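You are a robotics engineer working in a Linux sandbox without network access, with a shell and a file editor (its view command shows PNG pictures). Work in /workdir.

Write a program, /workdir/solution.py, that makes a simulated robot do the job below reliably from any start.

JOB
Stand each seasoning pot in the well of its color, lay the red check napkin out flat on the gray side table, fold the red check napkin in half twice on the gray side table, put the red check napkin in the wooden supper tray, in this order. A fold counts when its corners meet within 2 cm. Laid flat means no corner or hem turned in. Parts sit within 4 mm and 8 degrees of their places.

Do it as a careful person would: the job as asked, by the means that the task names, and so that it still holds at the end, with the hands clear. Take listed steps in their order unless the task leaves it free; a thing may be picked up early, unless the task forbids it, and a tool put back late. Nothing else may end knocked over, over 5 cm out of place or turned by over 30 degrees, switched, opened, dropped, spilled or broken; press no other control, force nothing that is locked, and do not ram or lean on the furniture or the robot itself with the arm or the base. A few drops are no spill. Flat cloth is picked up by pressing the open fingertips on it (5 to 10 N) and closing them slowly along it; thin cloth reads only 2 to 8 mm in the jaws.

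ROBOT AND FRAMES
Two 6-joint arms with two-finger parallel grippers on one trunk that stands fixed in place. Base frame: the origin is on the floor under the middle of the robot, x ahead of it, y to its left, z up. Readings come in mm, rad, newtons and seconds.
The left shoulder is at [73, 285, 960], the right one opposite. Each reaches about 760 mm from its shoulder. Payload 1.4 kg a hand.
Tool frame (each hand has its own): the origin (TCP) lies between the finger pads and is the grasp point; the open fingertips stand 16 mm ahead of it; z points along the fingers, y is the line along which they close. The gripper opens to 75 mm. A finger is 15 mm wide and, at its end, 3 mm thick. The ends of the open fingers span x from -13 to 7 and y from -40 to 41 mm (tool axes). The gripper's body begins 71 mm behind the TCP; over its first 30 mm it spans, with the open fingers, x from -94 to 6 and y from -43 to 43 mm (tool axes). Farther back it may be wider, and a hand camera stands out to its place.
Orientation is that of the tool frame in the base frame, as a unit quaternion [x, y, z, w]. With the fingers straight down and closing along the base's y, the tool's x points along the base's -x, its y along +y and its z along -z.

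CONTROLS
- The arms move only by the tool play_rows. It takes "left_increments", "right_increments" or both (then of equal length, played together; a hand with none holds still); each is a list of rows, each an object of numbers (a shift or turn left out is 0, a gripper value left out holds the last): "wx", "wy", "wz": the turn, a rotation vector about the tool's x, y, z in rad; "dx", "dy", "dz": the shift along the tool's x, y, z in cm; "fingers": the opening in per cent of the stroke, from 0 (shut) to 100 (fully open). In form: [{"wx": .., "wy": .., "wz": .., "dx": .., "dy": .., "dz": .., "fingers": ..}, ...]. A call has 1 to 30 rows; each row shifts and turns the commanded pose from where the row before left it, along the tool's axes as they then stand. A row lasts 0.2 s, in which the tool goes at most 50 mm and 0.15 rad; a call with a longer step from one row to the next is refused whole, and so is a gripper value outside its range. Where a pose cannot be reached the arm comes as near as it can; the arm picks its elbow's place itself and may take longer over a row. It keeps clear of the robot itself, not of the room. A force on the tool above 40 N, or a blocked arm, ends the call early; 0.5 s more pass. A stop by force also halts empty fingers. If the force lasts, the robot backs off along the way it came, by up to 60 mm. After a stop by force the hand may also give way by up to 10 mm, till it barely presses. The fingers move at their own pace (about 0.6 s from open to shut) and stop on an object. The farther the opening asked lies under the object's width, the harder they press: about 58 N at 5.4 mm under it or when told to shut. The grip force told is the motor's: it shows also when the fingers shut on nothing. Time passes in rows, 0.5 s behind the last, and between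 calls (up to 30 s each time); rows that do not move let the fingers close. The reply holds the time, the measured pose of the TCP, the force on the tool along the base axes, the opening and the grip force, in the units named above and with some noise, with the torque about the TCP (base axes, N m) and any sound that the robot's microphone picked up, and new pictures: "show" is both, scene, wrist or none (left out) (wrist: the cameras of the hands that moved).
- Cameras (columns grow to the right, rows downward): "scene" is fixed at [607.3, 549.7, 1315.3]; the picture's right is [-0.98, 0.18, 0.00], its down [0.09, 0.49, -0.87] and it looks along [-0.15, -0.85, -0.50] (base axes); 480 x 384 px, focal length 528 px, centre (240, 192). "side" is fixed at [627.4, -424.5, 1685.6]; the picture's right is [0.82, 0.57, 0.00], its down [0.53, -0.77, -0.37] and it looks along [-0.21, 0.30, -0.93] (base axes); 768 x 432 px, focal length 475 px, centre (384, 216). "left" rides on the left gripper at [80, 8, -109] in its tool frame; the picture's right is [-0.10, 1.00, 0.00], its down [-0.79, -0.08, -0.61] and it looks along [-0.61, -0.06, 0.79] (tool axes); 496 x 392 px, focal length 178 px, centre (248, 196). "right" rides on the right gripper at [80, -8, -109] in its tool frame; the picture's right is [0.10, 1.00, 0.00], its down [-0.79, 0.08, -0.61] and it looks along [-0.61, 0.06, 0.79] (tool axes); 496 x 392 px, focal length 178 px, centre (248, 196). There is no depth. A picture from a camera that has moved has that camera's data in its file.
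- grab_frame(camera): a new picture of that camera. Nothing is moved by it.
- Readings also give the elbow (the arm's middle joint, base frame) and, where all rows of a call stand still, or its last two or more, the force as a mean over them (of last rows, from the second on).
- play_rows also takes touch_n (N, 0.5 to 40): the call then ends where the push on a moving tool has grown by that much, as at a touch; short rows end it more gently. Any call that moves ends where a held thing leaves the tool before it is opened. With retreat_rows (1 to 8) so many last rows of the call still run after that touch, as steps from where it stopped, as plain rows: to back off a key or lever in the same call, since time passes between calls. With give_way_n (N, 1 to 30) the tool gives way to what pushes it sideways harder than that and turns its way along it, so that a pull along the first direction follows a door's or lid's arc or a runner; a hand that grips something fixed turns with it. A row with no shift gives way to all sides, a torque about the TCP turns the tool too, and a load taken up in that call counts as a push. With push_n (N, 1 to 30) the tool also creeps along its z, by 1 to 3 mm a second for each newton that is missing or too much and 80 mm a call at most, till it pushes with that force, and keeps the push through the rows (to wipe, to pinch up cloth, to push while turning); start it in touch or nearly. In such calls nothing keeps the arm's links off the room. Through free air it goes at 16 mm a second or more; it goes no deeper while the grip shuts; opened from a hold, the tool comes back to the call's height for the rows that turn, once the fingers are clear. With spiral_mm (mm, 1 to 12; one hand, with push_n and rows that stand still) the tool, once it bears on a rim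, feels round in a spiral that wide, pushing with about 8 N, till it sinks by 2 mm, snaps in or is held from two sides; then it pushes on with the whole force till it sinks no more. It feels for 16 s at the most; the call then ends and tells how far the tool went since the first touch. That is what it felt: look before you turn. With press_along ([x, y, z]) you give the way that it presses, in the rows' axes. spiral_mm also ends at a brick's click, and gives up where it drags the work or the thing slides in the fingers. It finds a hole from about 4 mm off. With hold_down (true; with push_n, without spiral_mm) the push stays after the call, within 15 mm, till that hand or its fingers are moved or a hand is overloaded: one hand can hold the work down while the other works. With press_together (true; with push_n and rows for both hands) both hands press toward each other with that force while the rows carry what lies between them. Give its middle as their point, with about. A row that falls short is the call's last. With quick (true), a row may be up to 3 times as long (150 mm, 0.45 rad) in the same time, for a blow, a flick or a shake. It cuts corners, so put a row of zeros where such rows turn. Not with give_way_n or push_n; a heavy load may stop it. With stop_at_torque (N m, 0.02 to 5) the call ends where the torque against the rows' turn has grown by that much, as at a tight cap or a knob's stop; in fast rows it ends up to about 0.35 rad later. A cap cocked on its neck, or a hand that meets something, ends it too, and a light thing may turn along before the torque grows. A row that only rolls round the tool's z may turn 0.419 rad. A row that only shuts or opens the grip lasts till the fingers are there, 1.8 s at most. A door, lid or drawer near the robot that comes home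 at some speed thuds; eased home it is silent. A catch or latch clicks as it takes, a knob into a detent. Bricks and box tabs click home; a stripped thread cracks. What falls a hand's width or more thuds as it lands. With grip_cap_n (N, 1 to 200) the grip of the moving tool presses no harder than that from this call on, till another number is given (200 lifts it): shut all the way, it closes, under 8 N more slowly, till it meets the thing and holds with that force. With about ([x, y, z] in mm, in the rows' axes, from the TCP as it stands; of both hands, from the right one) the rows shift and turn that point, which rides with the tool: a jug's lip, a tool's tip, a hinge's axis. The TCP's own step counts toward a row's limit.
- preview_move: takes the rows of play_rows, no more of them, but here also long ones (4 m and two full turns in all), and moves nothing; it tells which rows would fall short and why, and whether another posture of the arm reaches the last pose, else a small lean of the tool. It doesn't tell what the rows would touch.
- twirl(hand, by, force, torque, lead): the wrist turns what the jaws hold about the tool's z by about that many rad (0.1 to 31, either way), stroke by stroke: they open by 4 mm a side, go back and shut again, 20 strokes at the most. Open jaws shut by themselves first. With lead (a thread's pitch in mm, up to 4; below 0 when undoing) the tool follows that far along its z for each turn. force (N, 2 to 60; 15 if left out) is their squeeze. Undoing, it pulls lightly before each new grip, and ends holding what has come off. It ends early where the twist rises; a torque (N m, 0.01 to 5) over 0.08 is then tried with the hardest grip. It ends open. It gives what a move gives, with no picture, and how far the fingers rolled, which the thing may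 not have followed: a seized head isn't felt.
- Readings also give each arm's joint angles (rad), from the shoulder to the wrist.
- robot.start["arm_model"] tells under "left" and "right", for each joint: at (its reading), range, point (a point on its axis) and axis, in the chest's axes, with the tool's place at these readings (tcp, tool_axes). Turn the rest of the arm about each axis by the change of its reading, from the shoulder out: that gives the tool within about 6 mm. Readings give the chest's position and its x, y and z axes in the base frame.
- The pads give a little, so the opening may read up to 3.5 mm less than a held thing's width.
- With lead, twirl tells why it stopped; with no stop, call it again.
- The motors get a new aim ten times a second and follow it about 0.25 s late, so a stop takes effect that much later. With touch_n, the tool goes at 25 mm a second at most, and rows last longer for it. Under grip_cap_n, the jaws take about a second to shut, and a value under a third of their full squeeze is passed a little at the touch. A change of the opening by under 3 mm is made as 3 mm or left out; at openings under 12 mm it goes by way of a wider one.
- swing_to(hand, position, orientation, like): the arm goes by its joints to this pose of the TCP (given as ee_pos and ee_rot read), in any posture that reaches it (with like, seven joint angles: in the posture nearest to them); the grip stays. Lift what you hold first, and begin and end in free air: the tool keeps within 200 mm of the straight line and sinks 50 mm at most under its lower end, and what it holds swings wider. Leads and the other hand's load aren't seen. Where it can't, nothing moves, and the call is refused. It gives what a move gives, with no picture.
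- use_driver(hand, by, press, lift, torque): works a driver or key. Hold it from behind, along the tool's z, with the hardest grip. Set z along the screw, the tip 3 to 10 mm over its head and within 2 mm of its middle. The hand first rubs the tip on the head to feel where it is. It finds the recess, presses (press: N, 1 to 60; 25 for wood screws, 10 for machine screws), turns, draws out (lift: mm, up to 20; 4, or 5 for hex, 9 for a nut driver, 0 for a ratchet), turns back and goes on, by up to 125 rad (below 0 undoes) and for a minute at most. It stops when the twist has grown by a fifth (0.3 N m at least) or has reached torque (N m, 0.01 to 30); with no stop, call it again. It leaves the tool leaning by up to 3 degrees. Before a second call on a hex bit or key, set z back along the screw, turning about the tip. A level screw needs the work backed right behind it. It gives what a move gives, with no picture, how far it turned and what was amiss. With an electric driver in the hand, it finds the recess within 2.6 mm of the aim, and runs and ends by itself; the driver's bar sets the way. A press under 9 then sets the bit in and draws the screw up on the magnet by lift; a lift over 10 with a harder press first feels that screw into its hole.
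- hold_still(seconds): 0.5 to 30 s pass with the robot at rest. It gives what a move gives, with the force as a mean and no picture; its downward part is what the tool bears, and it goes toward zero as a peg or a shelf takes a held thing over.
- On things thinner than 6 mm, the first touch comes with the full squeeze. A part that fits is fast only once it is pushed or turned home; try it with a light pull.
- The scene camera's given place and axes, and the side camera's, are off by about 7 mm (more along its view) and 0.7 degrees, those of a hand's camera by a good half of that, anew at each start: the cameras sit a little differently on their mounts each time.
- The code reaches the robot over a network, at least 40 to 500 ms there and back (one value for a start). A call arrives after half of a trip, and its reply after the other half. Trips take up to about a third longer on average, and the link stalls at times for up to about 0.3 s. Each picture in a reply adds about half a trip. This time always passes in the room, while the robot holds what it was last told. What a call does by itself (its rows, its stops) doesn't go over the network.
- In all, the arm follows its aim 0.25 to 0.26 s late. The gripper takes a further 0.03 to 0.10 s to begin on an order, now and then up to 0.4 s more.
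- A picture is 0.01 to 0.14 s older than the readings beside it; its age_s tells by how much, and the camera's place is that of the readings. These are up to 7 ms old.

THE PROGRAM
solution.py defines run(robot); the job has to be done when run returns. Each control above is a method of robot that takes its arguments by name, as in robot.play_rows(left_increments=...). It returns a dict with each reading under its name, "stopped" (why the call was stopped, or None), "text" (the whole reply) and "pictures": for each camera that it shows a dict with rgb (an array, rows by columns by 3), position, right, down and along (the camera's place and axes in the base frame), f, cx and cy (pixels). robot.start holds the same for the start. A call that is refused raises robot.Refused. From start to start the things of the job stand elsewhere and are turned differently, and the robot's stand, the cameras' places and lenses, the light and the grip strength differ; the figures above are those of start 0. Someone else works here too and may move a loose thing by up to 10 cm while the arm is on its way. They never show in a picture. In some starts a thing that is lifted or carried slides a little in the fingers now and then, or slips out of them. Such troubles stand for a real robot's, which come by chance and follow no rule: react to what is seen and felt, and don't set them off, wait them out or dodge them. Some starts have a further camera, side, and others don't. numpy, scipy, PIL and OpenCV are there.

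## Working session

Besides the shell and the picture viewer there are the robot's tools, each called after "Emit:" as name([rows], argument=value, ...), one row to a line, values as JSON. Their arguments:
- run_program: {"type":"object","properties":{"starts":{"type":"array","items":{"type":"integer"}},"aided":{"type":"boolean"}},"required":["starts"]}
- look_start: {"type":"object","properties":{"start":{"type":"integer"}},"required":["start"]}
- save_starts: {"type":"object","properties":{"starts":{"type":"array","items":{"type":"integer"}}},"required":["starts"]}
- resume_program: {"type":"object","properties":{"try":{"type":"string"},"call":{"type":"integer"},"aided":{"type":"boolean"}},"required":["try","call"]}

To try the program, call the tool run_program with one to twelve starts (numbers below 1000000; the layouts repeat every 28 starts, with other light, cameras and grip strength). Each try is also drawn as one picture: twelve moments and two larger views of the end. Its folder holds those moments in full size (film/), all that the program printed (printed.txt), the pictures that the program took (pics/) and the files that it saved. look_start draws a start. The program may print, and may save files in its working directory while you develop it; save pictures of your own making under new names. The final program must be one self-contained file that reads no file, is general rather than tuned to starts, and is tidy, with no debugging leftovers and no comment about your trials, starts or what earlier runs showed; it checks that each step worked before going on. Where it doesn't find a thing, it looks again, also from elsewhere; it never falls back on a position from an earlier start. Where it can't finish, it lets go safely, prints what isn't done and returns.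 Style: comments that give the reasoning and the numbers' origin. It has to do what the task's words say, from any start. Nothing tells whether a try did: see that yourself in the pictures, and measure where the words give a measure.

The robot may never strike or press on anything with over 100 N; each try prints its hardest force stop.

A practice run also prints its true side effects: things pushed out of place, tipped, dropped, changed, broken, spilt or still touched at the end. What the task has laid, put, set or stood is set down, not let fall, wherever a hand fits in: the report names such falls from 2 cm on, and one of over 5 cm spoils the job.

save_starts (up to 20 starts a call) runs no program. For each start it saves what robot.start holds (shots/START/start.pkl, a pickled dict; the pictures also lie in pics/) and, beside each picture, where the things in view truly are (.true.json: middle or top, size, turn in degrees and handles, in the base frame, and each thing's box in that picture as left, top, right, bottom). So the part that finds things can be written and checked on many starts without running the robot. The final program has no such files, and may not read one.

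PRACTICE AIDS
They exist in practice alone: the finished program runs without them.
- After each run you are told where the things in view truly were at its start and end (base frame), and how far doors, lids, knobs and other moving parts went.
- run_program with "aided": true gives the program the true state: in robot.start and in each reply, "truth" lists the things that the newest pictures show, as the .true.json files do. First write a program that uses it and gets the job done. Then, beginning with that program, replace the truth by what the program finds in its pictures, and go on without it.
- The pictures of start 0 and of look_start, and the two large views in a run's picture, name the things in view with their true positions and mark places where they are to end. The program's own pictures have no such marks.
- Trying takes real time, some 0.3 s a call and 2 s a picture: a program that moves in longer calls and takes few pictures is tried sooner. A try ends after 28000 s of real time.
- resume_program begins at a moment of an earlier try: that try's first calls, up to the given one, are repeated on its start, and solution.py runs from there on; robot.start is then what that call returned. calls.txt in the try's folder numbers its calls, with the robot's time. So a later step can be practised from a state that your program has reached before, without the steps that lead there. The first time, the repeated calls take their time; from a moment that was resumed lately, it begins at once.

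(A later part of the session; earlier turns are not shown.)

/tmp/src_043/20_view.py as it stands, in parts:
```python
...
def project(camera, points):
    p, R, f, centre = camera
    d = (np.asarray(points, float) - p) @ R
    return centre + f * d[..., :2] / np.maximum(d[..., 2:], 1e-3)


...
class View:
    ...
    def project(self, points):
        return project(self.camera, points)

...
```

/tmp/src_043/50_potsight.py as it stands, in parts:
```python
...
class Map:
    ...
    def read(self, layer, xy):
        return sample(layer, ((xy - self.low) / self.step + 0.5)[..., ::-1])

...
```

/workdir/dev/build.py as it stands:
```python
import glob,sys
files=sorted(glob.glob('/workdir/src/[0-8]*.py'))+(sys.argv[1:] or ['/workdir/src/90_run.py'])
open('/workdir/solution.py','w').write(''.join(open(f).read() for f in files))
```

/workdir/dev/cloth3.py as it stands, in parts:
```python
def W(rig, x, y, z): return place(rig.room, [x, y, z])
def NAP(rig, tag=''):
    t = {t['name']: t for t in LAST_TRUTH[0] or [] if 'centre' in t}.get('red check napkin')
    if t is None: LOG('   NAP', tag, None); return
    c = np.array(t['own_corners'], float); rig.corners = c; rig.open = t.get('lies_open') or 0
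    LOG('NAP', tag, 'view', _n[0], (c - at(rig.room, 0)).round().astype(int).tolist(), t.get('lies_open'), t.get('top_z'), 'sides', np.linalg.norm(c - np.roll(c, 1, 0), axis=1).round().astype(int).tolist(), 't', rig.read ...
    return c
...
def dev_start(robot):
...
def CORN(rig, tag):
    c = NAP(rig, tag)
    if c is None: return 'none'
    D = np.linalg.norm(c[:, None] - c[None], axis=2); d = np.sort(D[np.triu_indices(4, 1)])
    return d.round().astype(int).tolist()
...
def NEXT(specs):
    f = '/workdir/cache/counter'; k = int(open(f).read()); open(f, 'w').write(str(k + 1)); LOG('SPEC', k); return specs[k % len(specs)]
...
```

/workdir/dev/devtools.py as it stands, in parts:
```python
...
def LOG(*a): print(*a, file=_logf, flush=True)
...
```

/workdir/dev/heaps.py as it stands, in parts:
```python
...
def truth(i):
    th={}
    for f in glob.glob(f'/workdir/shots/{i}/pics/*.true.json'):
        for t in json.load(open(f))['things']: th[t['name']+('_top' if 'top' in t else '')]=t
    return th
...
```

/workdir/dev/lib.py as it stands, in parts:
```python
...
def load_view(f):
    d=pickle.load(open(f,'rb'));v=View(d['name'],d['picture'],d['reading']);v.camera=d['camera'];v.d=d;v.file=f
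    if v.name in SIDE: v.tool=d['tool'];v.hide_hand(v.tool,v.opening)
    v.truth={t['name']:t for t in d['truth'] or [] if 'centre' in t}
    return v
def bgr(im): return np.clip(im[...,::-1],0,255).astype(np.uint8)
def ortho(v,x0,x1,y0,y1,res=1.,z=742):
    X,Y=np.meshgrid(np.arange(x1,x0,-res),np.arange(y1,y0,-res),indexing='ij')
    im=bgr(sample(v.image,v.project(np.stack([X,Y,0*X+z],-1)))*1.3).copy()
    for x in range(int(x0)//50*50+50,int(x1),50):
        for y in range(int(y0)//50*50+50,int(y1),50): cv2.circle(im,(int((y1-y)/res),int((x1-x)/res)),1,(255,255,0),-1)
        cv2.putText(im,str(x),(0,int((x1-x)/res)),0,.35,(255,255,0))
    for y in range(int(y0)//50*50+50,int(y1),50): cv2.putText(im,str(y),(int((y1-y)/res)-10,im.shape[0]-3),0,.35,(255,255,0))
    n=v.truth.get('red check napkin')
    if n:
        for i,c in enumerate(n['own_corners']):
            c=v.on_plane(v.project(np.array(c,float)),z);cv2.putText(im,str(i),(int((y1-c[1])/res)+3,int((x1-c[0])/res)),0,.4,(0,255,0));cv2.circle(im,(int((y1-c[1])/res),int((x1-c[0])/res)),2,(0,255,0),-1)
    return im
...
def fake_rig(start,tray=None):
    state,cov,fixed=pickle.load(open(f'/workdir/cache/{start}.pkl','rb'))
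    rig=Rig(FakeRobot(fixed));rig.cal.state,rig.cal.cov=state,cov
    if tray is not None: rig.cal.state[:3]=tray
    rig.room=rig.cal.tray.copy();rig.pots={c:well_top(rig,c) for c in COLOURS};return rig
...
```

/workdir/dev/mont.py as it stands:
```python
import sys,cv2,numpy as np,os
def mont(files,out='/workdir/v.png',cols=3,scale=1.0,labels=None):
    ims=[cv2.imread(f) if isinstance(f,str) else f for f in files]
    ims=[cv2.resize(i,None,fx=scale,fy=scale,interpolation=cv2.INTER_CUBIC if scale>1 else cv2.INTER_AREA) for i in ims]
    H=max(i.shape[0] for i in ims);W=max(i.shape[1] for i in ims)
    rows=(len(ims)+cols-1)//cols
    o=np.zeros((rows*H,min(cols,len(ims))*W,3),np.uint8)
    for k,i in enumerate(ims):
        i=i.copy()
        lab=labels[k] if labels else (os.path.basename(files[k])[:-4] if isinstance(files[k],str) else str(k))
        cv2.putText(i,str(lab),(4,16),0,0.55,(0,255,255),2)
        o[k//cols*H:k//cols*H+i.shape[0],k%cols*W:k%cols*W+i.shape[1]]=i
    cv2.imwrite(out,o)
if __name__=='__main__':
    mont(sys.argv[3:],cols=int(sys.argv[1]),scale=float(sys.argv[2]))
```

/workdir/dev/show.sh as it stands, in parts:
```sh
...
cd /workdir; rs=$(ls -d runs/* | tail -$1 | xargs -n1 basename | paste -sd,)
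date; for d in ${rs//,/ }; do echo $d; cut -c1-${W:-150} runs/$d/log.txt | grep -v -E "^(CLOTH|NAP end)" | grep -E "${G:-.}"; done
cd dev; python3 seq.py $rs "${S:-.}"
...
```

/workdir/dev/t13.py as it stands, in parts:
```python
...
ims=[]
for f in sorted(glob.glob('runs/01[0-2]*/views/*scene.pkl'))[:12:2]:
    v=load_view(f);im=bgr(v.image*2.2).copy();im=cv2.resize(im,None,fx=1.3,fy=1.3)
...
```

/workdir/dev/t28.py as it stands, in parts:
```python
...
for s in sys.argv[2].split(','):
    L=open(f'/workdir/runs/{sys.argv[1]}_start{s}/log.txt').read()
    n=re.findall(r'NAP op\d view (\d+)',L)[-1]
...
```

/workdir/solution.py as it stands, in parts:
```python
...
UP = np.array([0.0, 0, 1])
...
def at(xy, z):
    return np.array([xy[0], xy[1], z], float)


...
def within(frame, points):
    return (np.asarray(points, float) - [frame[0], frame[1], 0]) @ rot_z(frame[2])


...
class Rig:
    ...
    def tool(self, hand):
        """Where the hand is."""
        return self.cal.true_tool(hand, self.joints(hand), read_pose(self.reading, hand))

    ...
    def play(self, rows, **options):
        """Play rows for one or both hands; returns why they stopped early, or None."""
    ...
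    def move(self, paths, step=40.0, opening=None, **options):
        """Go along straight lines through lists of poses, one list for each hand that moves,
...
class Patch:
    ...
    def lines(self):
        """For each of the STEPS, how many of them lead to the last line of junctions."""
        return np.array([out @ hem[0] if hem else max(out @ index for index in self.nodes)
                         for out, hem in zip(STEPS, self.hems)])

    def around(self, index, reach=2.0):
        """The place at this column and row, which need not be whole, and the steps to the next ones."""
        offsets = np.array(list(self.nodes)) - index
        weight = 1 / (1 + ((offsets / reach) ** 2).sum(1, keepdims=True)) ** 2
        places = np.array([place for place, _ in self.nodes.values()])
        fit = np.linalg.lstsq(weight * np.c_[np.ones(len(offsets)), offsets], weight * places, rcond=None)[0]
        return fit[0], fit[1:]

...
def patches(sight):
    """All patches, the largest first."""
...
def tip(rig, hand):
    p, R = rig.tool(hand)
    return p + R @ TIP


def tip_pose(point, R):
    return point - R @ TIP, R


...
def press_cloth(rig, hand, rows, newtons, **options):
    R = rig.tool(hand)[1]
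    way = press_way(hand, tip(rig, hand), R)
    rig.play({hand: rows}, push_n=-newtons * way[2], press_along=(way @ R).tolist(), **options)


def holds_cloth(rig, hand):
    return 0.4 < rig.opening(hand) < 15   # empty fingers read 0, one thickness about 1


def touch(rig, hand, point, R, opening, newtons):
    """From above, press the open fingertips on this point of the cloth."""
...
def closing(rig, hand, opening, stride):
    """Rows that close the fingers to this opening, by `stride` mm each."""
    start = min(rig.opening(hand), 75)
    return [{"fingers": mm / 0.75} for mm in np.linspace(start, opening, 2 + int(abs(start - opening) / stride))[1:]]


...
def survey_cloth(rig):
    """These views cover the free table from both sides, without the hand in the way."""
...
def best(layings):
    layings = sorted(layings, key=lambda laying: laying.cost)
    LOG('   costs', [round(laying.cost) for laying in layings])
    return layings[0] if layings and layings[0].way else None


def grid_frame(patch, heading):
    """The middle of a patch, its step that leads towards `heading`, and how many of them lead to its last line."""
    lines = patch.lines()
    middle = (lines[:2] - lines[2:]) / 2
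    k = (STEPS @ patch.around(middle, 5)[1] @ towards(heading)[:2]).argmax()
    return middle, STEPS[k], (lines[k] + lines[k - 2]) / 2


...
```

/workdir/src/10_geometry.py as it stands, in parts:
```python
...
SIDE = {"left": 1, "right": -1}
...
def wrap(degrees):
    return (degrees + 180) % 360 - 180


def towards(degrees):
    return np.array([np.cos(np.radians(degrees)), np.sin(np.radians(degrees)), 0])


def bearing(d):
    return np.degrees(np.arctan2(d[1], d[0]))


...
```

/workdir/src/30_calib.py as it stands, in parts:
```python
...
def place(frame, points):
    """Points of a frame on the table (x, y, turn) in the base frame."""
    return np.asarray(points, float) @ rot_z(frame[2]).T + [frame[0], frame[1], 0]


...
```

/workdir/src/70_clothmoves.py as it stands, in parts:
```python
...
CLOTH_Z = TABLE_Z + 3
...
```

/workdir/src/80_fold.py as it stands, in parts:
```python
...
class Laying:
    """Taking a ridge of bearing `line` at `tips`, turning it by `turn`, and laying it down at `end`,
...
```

View /workdir/v1.png

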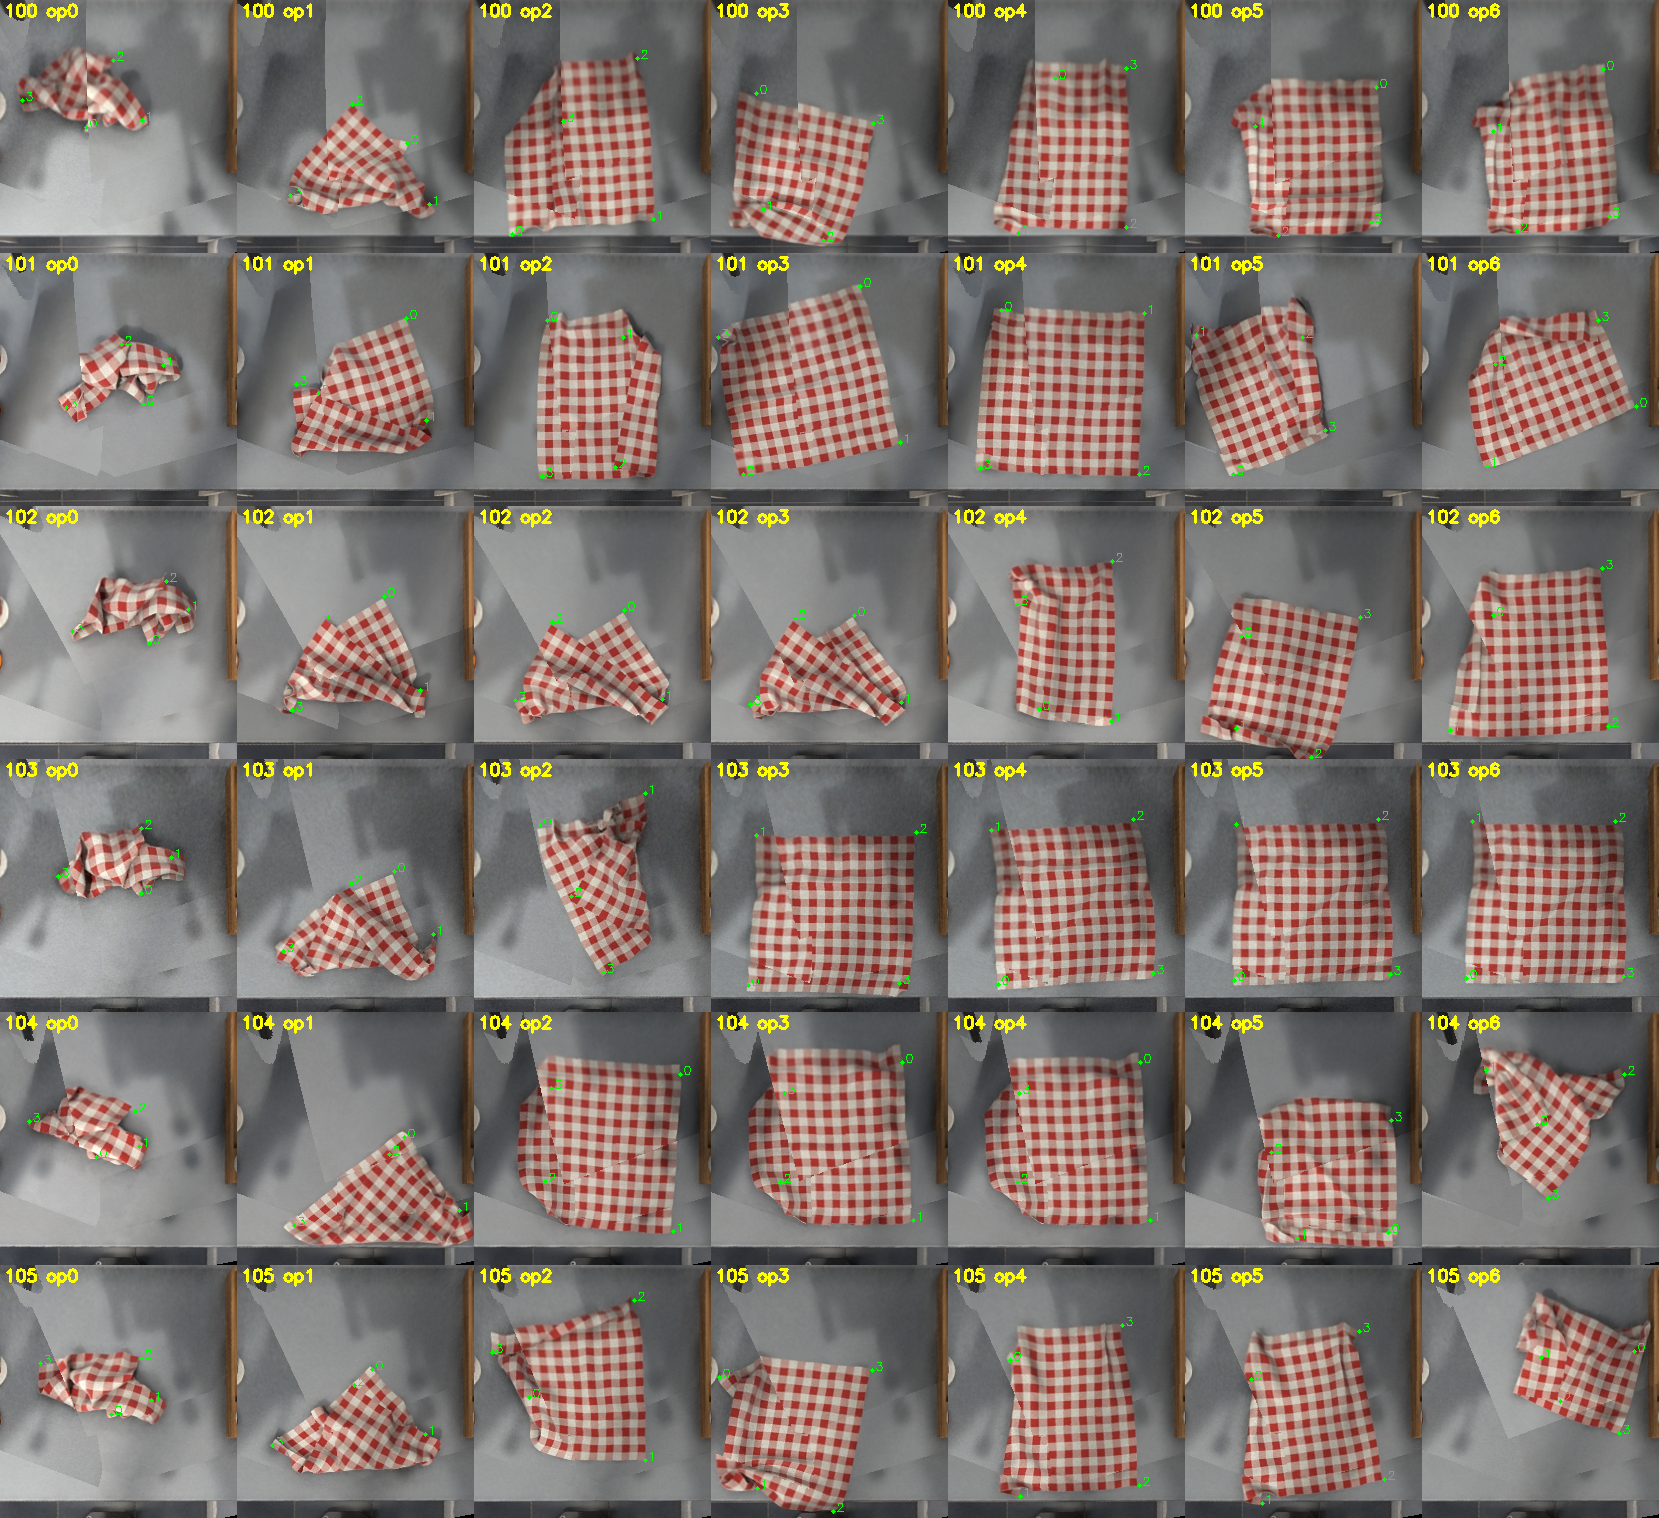

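View /workdir/v2.png

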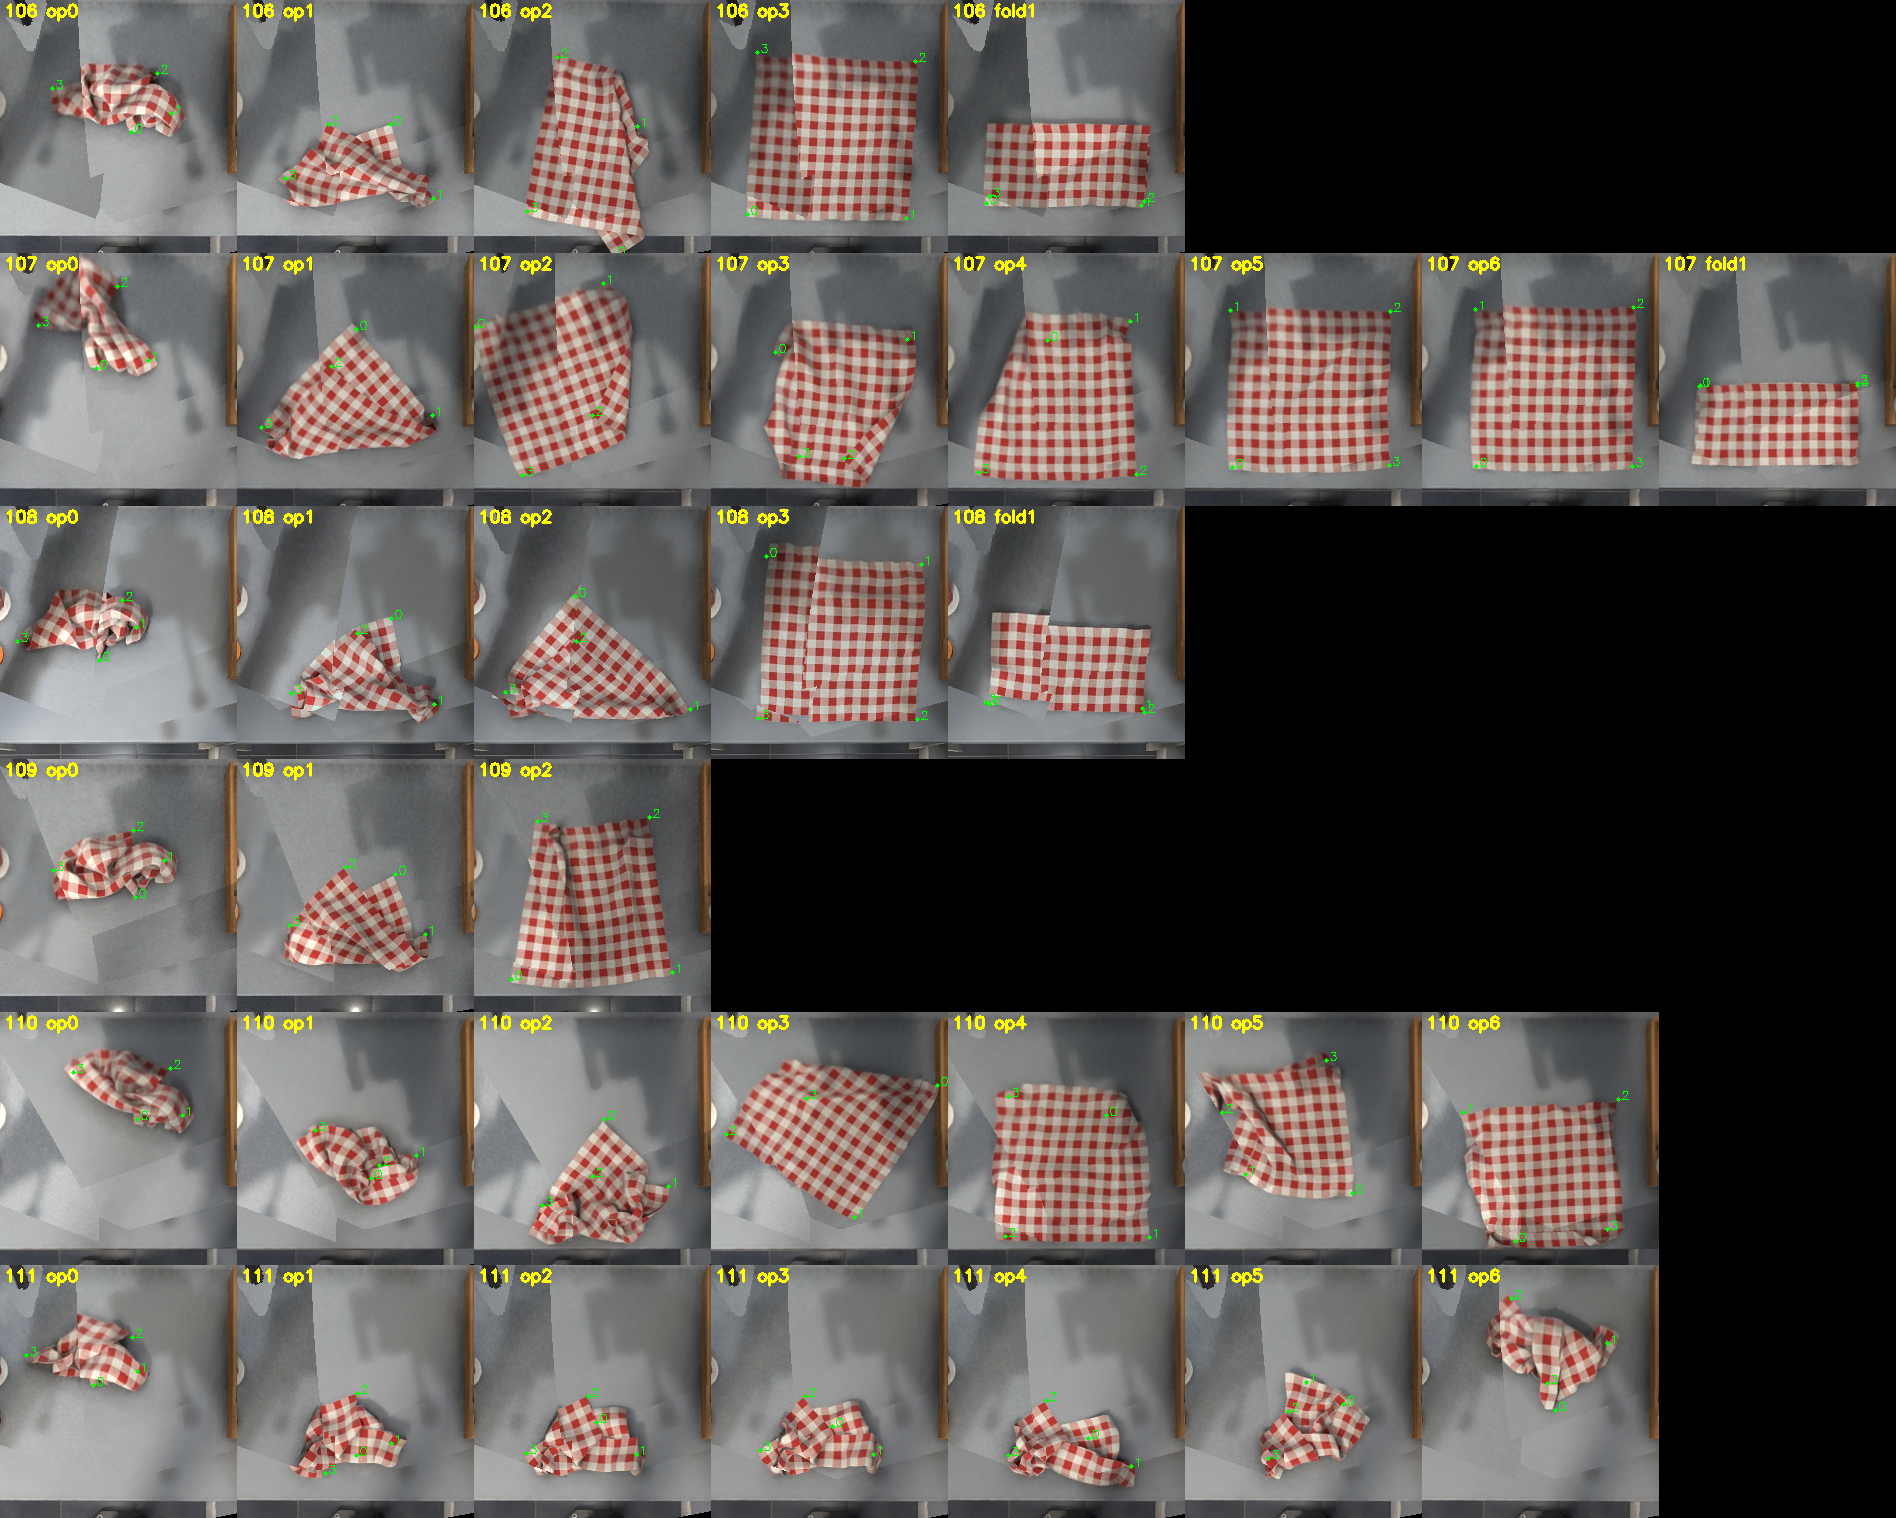

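```bash
cd /workdir; cat > dev/ops.py <<'E'
# ops.py run start:op ... : log lines and pictures of single operations
from lib import *
ims=[];lab=[]
for a in sys.argv[2:]:
    s,op=a.split(':');op=int(op);d=f'/workdir/runs/{sys.argv[1]}_start{s}';L=open(d+'/log.txt').read().split('\n')
    i=[k for k,l in enumerate(L) if l.startswith(f'NAP op{op} ')][0];j=([k for k,l in enumerate(L) if l.startswith(f'NAP op{op+1} ')]+[len(L)-1])[0]
    print('==',a);n0=int(L[i].split()[3]);n1=int(L[j].split()[3]) if L[j] else 999
    for l in L[i+1:j]:
        l=re.sub(r' +',' ',l);l=re.sub(r"tilts.*| 't'.*| t \d.*|view \d+|sides.*|hand would fall short: |\(1 is at the shoulder\)|the arm ",'',l)
        if not re.match(' patches| close',l): print(l[:105])
    for f in sorted(glob.glob(d+'/views/*scene.pkl')):
        if n0<int(f.split('/')[-1][:3])<n1:
            v=load_view(f);c=v.project(np.array(v.truth['red check napkin']['centre'],float)).astype(int);im=np.pad(bgr(v.image*1.2),((130,130),(130,130),(0,0)))[c[1]+10:c[1]+230,c[0]+20:c[0]+240];ims.append(cv2.resize(im,(330,330)));lab.append(a)
mont(ims,cols=4,labels=lab)
E
cd dev; python3 ops.py 076 100:2 102:4 101:4 103:4
```

```text
== 100:2
OP wide-1 313 [[-177.0, 218.0], [16.0, 234.0]]
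 pressed left [-177.8 215.3] (-86, 38) [ 1.2 -3.2 -1. ] 
 pinched [ 0. -1.4 -0.4] w 2.2
 pressed right [ 16.5 238.6] (65, 37) [4.4 2.2 1.1] 
 pinched [2.1 2.4 1.9] w 2.0
 PREVIEW left row 4, 5 (row 4: would meet the other arm; short by 51.0 mm and 0.175 rad; another posture 
 PREVIEW left row 3, 4, 5 (row 3: would meet the other arm; short by 13.0 mm and 0.052 rad; another postu
 taut 208 194 2.4 2.0
NAP taut  [[-151, 441, 780], [-96, 388, 1001], [-123, 208, 1035], [-128, 191, 823]] 0.11 1055.0 
NAP low  [[5, 445, 741], [-197, 373, 742], [-235, 220, 746], [5, 210, 741]] 0.63 766.0 
== 102:4
OP wide-1 313 [[-173.0, 245.0], [14.0, 243.0]]
 pressed left [-171.2 240.8] (-91, 47) [ 0.1 -3.5 -2.5] 
 pinched [-2.2 -0.8 -2.7] w 2.2
 pressed right [ 12.8 242.9] (89, 19) [ 0.5 -0.4 -0.1] 
 pinched [-0.7 0.3 3. ] w 2.0
 taut 216 201 2.8 2.0
NAP taut  [[-120, 434, 794], [-101, 369, 1050], [-125, 242, 1024], [-47, 185, 839]] 0.13 1058.0 
NAP low  [[-60, 425, 742], [-217, 364, 755], [-241, 241, 745], [13, 181, 741]] 0.68 779.0 
== 101:4
OP wide+1 313 [[-178.0, 198.0], [7.0, 191.0]]
 pressed left [ 7.2 191.2] (-47, 47) [ 0.5 0.3 -2.3] 
 pinched [-7.1 5.1 -9. ] w 1.8
 pressed right [-178.5 196.4] (88, 37) [ 1.1 2.5 -0.9] 
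 pinched [ 5.1 -0.4 3.4] w 1.8
 PREVIEW left row 5, 6, 7, 8, 9 (row 5: can't take that pose from this posture; short by 13.0 mm and 0.10
 TEXT ["left hand out of reach, approached as far as can: row 20 (row 20: can't take that pose from this 
 taut 185 159 1.8 1.8
NAP taut  [[-103, 469, 815], [-91, 413, 1053], [-99, 204, 1015], [-140, 216, 804]] 0.15 1054.0 
NAP low  [[-231, 439, 741], [19, 449, 768], [-11, 251, 741], [-187, 259, 758]] 0.6 780.0 
== 103:4
OP wide+1 313 [[40.0, 223.0], [30.0, 401.0]]
 pressed left [ 34.5 392.7] (3, 46) [ 3.9 0.1 -2.4] 
 pinched [ 2.6 0.6 -3.1] w 2.3
 pressed right [ 42.1 220.7] (3, 21) [ 0.3 -0.4 -1.3] 
 pinched [-2.6 3. 0.7] w 2.0
 taut 181 173 2.3 2.0
NAP taut  [[-113, 419, 790], [-86, 415, 1035], [-82, 224, 1020], [-122, 202, 797]] 0.16 1060.0 
NAP low  [[-250, 449, 741], [33, 438, 743], [55, 228, 741], [-227, 159, 741]] 0.87 763.0 
```

View /workdir/v.png

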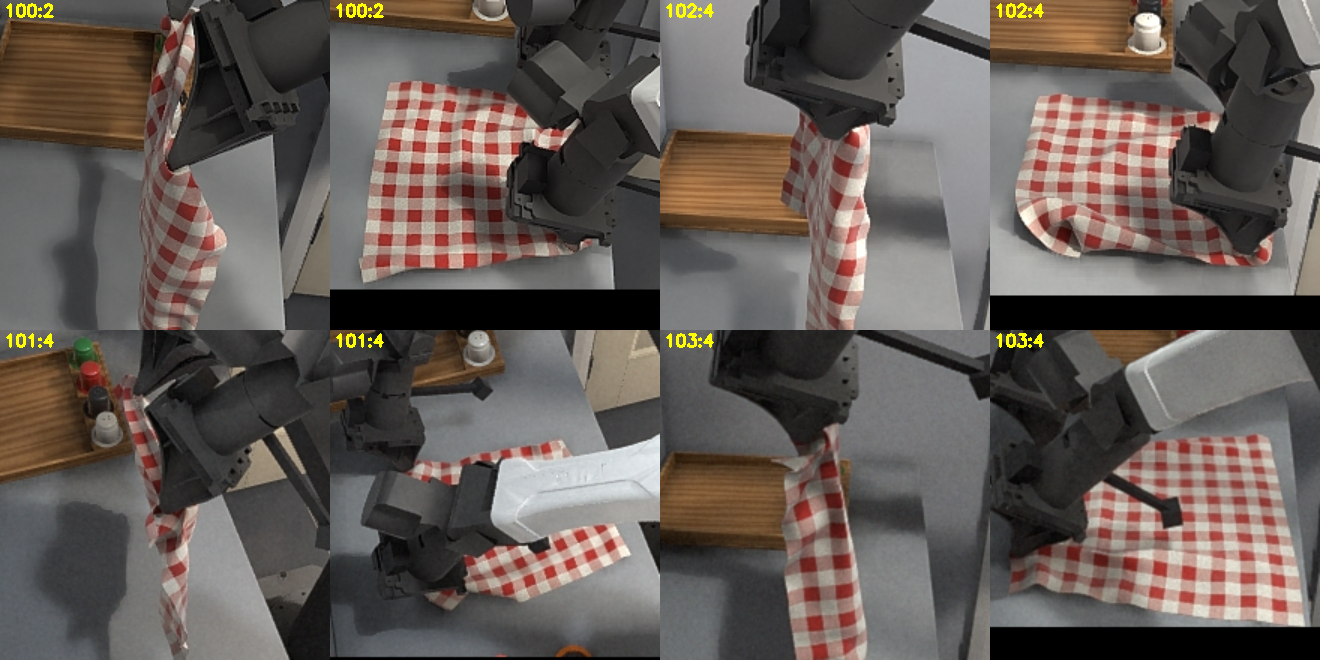

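```bash
cd /workdir/dev; nproc; cat > t40.py <<'E'
from lib import *
from multiprocessing import Pool
LAY=[(580,-380),(530,-330),(530,-380),(480,-330),(530,-430),(530,-480),(580,-330),(580,-480)]
def job(a):
    (tx,ty),axis=a;rig=fake_rig(14,[tx,ty,0]);W=lambda x,y:place(rig.room,[x,y,CLOTH_Z]);out=[]
    c0=W(-100,325);t1={h:c0+SIDE[h]*118*towards(90) for h in SIDE}
    for cx in (-110,-80):
      for cy in (280,330,380):
        c=W(cx,cy);u,v=towards(axis),towards(axis+90)
        cs=np.array([c+a*148*u+b*74*v for a in(-1,1) for b in (-1,1)])-[tx,ty,0]
        if cs[:,0].min()<-262 or cs[:,1].min()<125 or cs[:,1].max()>505: continue
        f1=min((Laying(rig,t1,90,axis-90,c+74*towards(l),l).cost,l) for l in (axis+90,axis-90))
        if f1[0]>500: continue
        f2=[]
        for s in (1,-1):
            t2={h:c+s*SIDE[h]*52*v for h in SIDE};line=bearing(s*v)
            if abs(wrap(line-90))>95: continue
            for lead in (180,0):
                f2.append((Laying(rig,t2,line,wrap(90-line),W(-190 if lead else -60,cy),lead).cost,round(line),lead))
        out.append((round(f1[0]+min(f2)[0]),cx,cy,round(f1[0]),int(wrap(f1[1])),round(min(f2)[0]),min(f2)[1:]))
    return a,sorted(out)[:1]
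if __name__=='__main__':
    for a,o in Pool(4).imap(job,[(l,ax) for l in [(530,-380),(580,-330),(580,-480),(480,-330)] for ax in (0,30,45,90,135,150,180)]): print(a,o,flush=True)
E
OMP_NUM_THREADS=1 timeout 570 python3 t40.py
```

```text
2
((530, -380), 0) [(93, -80, 330, 55, 90, 38, (90, 180))]
((530, -380), 30) [(93, -80, 330, 59, 120, 34, (120, 180))]
((530, -380), 45) [(70, -80, 330, 16, 135, 54, (135, 180))]
((530, -380), 90) [(130, -110, 330, 5, -180, 125, (0, 0))]
((530, -380), 135) [(112, -80, 330, 16, -135, 96, (45, 180))]
((530, -380), 150) [(69, -80, 330, 28, 60, 42, (60, 180))]
((530, -380), 180) [(69, -110, 380, 34, -90, 35, (90, 180))]
((580, -330), 0) [(69, -110, 330, 33, 90, 36, (90, 180))]
((580, -330), 30) [(86, -80, 330, 35, 120, 51, (120, 180))]
((580, -330), 45) [(112, -80, 330, 20, 135, 93, (135, 180))]
((580, -330), 90) [(140, -80, 280, 14, -180, 126, (0, 0))]
((580, -330), 135) [(140, -80, 330, 16, -135, 123, (45, 180))]
((580, -330), 150) [(122, -80, 330, 24, -120, 98, (60, 180))]
((580, -330), 180) [(71, -110, 330, 35, -90, 36, (90, 180))]
((580, -480), 0) [(116, -110, 380, 80, 90, 37, (90, 180))]
((580, -480), 30) []
((580, -480), 45) []
((580, -480), 90) [(158, -110, 330, 13, -180, 144, (0, 0))]
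((580, -480), 135) [(333, -80, 330, 19, -135, 314, (45, 0))]
((580, -480), 150) [(266, -80, 330, 26, -120, 240, (60, 180))]
((580, -480), 180) [(72, -110, 380, 35, 90, 37, (90, 180))]
((480, -330), 0) [(128, -80, 280, 82, 90, 46, (90, 0))]
((480, -330), 30) [(72, -80, 280, 35, 120, 37, (120, 0))]
((480, -330), 45) [(55, -80, 330, 17, 135, 38, (135, 180))]
((480, -330), 90) [(112, -80, 280, 5, -180, 107, (0, 0))]
((480, -330), 135) [(54, -80, 330, 15, -135, 39, (45, 180))]
((480, -330), 150) [(73, -80, 280, 39, 60, 34, (60, 0))]
((480, -330), 180) [(105, -80, 330, 64, 90, 41, (90, 180))]
```

```bash
cd /workdir; cat > dev/callof.sh <<'E'
#!/bin/bash
# callof.sh rundir tag : the call at which this NAP line was written
t=$(grep "^NAP $2 " /workdir/runs/$1/log.txt | tail -1 | sed 's/.* t \([0-9.]*\) .*/\1/')
grep -A4 -E "[ =]$t" /workdir/runs/$1/calls.txt | head -6 | cut -c1-110
E
chmod +x dev/callof.sh; for a in "106 op3" "107 op6" "108 op3"; do set -- $a; grep "^NAP $2 " runs/076_start$1/log.txt | cut -c1-200; dev/callof.sh 076_start$1 $2; done; head -3 runs/076_start106/calls.txt | cut -c1-200; grep -A12 FOLD1 runs/076_start10[678]/log.txt | grep -E "close|pressed|pinched" | cut -d- -f2- | cut -c1-120
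```

```text
NAP op3 view 67 [[-224, 464, 741], [-231, 176, 745], [55, 159, 745], [71, 446, 743]] 0.96 748.0 sides [296, 288, 287, 287] t 522.7 real 830 call 0
309 522.7 s play_rows
310 528.1 s play_rows
311 528.3 s grab_frame
312 531.8 s play_rows
313 535.3 s play_rows
NAP op6 view 83 [[-223, 431, 744], [63, 432, 745], [67, 145, 745], [-222, 146, 741]] 0.97 750.0 sides [285, 286, 287, 289] t 742.8 real 1196 call 0
452 742.8 s play_rows
453 749.0 s play_rows
454 749.1 s grab_frame
455 752.6 s play_rows
456 755.9 s play_rows
NAP op3 view 57 [[75, 431, 741], [60, 149, 741], [-222, 156, 741], [-219, 446, 742]] 0.96 748.0 sides [294, 282, 282, 290] t 441.1 real 662 call 0
283 441.1 s play_rows
284 446.6 s play_rows
285 446.8 s grab_frame
286 450.2 s play_rows
287 453.6 s play_rows
1 2.9 s play_rows
2 4.4 s play_rows
3 4.6 s grab_frame
   close right [-1.3  2.7] 0.06
   close left [-3.  -2.5] 0.02
   pressed left [-78.5 424.7] (-93, 11) [ 0.3  0.4 -3.5] tilts [ 0.3  0.3 -0. ] [0.0, -0.01, -0.02]
   pinched [ 1.4  0.4 -1.9] w 2.0 t 556.8
   pressed right [-86.2 194.9] (87, 12) [ 0.3 -0.8 -1. ] tilts [-0.4 -0.1] [0.02, -0.15, 0.0]
   pinched [ 0.2 -0.3  2.6] w 2.0 t 575.5
   close right [-3.5 -1. ] 0.05
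   close left [-4.5 -3.5] 0.03
   pressed left [-80.  408.4] (-91, 12) [ 0.2  0.6 -2.8] tilts [0.2] [0.0, 0.17, -0.07]
   pinched [ 0.6  0.3 -0.5] w 2.1 t 774.1
   pressed right [-80.5 173.4] (89, 12) [ 0.1 -1.  -0.8] tilts [-0.5  0.1] [-0.03, -0.06, 0.02]
   pinched [-0.5 -1.1  1.8] w 1.8 t 786.5
   close right [-3.5  2. ] 0.04
   close left [-3.3 -1.7] 0.04
   pressed left [-71.7 415. ] (-92, 12) [ 1.5 -0.7 -4.8] tilts [0.3 0.2] [0.03, 0.06, -0.01]
   pinched [ 0.   0.  -2.9] w 1.8 t 466.2
   pressed right [-78.5 180.3] (88, 12) [ 0.2 -0.8 -0.3] tilts [-0.2] [-0.01, -0.09, 0.0]
   pinched [ 0.4 -1.5  1.5] w 2.2 t 483.8
```

```bash
cd /workdir; cat > dev/e35.py <<'E'
CAL_RUN = '076'
def grabber(opening, newtons, kind='plain'):
    def grab(rig, hand, point, R):
        touch(rig, hand, point, R, opening, newtons)
        if kind == 'plain':
            press_cloth(rig, hand, closing(rig, hand, 0, 12), newtons)
        else:
            press_cloth(rig, hand, closing(rig, hand, 25, 12), newtons)
            p = tip(rig, hand); rows = closing(rig, hand, 0, 5); up = 10 * UP @ rig.tool(hand)[1] / 10 / len(rows)
            rig.play({hand: [dict(r, dx=up[0], dy=up[1], dz=up[2]) for r in rows]})
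        rig.move({hand: [tip_pose(tip(rig, hand) + 8 * UP, R)]}, step=10)
        LOG('   pinched', tip(rig, hand) - point, 'w', rig.opening(hand), 't', rig.reading['t'])
        return holds_cloth(rig, hand)
    return grab
def first_fold(rig, sight):
    patch = sight.patches[0]
    middle, left, _ = grid_frame(patch, 90)
    tips = {hand: at(patch.around(middle + SIDE[hand] * 8 * left)[0], CLOTH_Z) for hand in SIDE}
    line = bearing(tips["left"] - tips["right"])
    laying = best(Laying(rig, tips, line, 180 - line, place(rig.room, [x, y + 74 * s, CLOTH_Z]), 90 * s) for x in (-85,) for y in (330, 380) for s in (1, -1))
    return bool(laying) and laying.run(sight, pinch)
def second_fold(rig, sight, grab, half=3.5, lead=180):
    patch = sight.patches[0]
    middle, left, _ = grid_frame(patch, 90)
    tips = {hand: at(patch.around(middle + SIDE[hand] * half * left)[0], CLOTH_Z + 1) for hand in SIDE}
    line = bearing(tips["left"] - tips["right"]); y = within(rig.room, tips['left'] + tips['right'] - rig.room * [1, 1, 0])[1] / 2
    LOG('FOLD2', patch.lines(), [within(rig.room, p)[:2] for p in tips.values()])
    y = within(rig.room, (tips['left'] + tips['right']) / 2)[1]
    laying = best(Laying(rig, tips, line, 90 - line, place(rig.room, [x, y, CLOTH_Z]), lead) for x in ((-200, -170) if lead else (-80,)))
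    return bool(laying) and laying.run(sight, grab)
def run(robot):
    rig = dev_start(robot); hist = []
    opening, newtons, kind, half, lead = NEXT(eval(open('/workdir/cache/specs').read()))
    hist.append((opening, newtons, kind, half, lead))
    try:
        sight = survey_cloth(rig); NAP(rig, 'begin')
        if rig.open > 0.7:
            first_fold(rig, sight); sight = survey_cloth(rig); hist.append(CORN(rig, 'fold1')[:2])
        second_fold(rig, sight, grabber(opening, newtons, kind), half, lead); sight = survey_cloth(rig); hist.append(CORN(rig, 'fold2'))
    except Trouble as e: LOG('TROUBLE', e); hist.append(str(e))
    print(*hist)
E
echo "[(60,8,'plain',3.5,180),(44,8,'plain',3.5,180),(73,8,'plain',3.5,180)]" > cache/specs; echo 0 > cache/counter; python3 dev/build.py dev/devtools.py dev/cloth3.py dev/e35.py; python3 -m py_compile solution.py
```

```text
(no output)
```

Emit:
resume_program(try="076_start106", call=309, aided=true)

```text
start 106: the program ran to its end; ended at 734 s after 109 calls; force stops 0; side effects: none; picture: runs/077_start106/film.png
truly, at the start (base frame, mm): white seasoning pot middle [310.0, -396.0, 768.0], turned -88.0 degrees; black seasoning pot middle [435.0, -218.0, 768.0], turned 5.0 degrees; red seasoning pot middle [319.0, -493.0, 768.0], turned -64.0 degrees; green seasoning pot middle [348.0, -304.0, 768.0], turned -79.0 degrees; red check napkin middle [509.0, -88.0, 759.0], its own corners [[459.0, -92.0, 741.0], [493.0, -165.0, 741.0], [566.0, -139.0, 741.0], [538.0, 53.0, 741.0]], 24% lying open; gray side table top [485.0, 65.0, 740.0], turned -90.0 degrees; wooden supper tray top [557.0, -380.0, 745.0], turned -90.0 degrees; wooden supper tray middle [530.0, -380.0, 752.0], turned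 -90.0 degrees; piston ring middle [420.0, 170.0, 744.0], turned -90.0 degrees; roll of ground lamb middle [510.0, 167.0, 777.0], turned -90.0 degrees; small ceramic coaster middle [510.0, 167.0, 743.0], turned 0.0 degrees; hand wheel middle [347.0, 285.0, 747.0], turned -90.0 degrees; piston middle [425.0, 255.0, 757.0], turned -90.0 degrees; stuffer barrel middle [510.0, 249.0, 782.0], turned -90.0 degrees; stuffing nozzle middle [350.0, 382.0, 750.0], turned 0.0 degrees
truly, at the end (base frame, mm): white seasoning pot middle [420.0, -299.0, 774.0], turned -43.0 degrees; black seasoning pot middle [420.0, -352.0, 774.0], turned 5.0 degrees; red seasoning pot middle [418.0, -407.0, 774.0], turned -34.0 degrees; green seasoning pot middle [419.0, -460.0, 774.0], turned -63.0 degrees; red check napkin middle [376.0, -71.0, 748.0], its own corners [[479.0, -33.0, 741.0], [446.0, -13.0, 742.0], [453.0, -14.0, 747.0], [430.0, -3.0, 741.0]], 25% lying open; gray side table top [485.0, 65.0, 740.0], turned -90.0 degrees; wooden supper tray top [557.0, -380.0, 745.0], turned -90.0 degrees; hand wheel middle [347.0, 285.0, 747.0], turned -90.0 degrees; piston middle [425.0, 255.0, 757.0], turned -90.0 degrees; piston ring middle [420.0, 170.0, 744.0], turned -90.0 degrees; stuffer base middle [473.0, 385.0, 820.0], turned -90.0 degrees; brass nut middle [333.0, 557.0, 747.0], turned 0.0 degrees; stuffer barrel middle [510.0, 249.0, 782.0], turned -90.0 degrees; wooden supper tray middle [530.0, -380.0, 752.0], turned -90.0 degrees; post sleeve middle [390.0, 570.0, 752.0], turned -90.0 degrees; roll of ground lamb middle [510.0, 167.0, 777.0], turned -90.0 degrees
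(60, 8, 'plain', 3.5, 180) [12, 23] [9, 19, 26, 33, 39, 57]
```

Emit:
resume_program(try="076_start108", call=283, aided=true)

```text
start 108: the program ran to its end; ended at 627 s after 104 calls; force stops 0; side effects: none; picture: runs/078_start108/film.png
truly, at the start (base frame, mm): white seasoning pot middle [388.0, -359.0, 768.0], turned -174.0 degrees; black seasoning pot middle [417.0, -159.0, 768.0], turned 23.0 degrees; red seasoning pot middle [397.0, -442.0, 768.0], turned -106.0 degrees; green seasoning pot middle [351.0, -240.0, 768.0], turned 18.0 degrees; red check napkin middle [528.0, 26.0, 759.0], its own corners [[471.0, 19.0, 745.0], [530.0, -49.0, 741.0], [580.0, -23.0, 745.0], [505.0, 168.0, 742.0]], 23% lying open; gray side table top [535.0, 115.0, 740.0], turned -90.0 degrees; wooden supper tray top [607.0, -330.0, 745.0], turned -90.0 degrees; wooden supper tray middle [580.0, -330.0, 752.0], turned -90.0 degrees; piston ring middle [470.0, 220.0, 744.0], turned -90.0 degrees; hand wheel middle [397.0, 335.0, 747.0], turned -90.0 degrees; roll of ground lamb middle [560.0, 217.0, 777.0], turned -90.0 degrees; piston middle [475.0, 305.0, 757.0], turned -90.0 degrees; small ceramic coaster middle [560.0, 217.0, 743.0], turned 0.0 degrees; stuffer barrel middle [560.0, 299.0, 782.0], turned -90.0 degrees; stuffing nozzle middle [400.0, 432.0, 750.0], turned 0.0 degrees
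truly, at the end (base frame, mm): white seasoning pot middle [469.0, -249.0, 774.0], turned 171.0 degrees; black seasoning pot middle [469.0, -302.0, 774.0], turned 23.0 degrees; red seasoning pot middle [470.0, -356.0, 774.0], turned -31.0 degrees; green seasoning pot middle [470.0, -411.0, 774.0], turned 18.0 degrees; red check napkin middle [433.0, -18.0, 748.0], its own corners [[470.0, 61.0, 741.0], [492.0, 53.0, 746.0], [514.0, 38.0, 742.0], [507.0, 36.0, 741.0]], 24% lying open; gray side table top [535.0, 115.0, 740.0], turned -90.0 degrees; wooden supper tray top [607.0, -330.0, 745.0], turned -90.0 degrees; hand wheel middle [397.0, 335.0, 747.0], turned -90.0 degrees; stuffing nozzle middle [400.0, 432.0, 750.0], turned 0.0 degrees; piston middle [475.0, 305.0, 757.0], turned -90.0 degrees; spindle middle [405.0, 540.0, 784.0], turned 0.0 degrees; piston ring middle [470.0, 220.0, 744.0], turned -90.0 degrees; spindle holder middle [405.0, 540.0, 755.0], turned -90.0 degrees; stuffer barrel middle [560.0, 299.0, 782.0], turned -90.0 degrees; stuffer base middle [523.0, 435.0, 820.0], turned -90.0 degrees; brass nut middle [383.0, 607.0, 747.0], turned 0.0 degrees
(44, 8, 'plain', 3.5, 180) [8, 30] [7, 23, 24, 27, 45, 50]
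```

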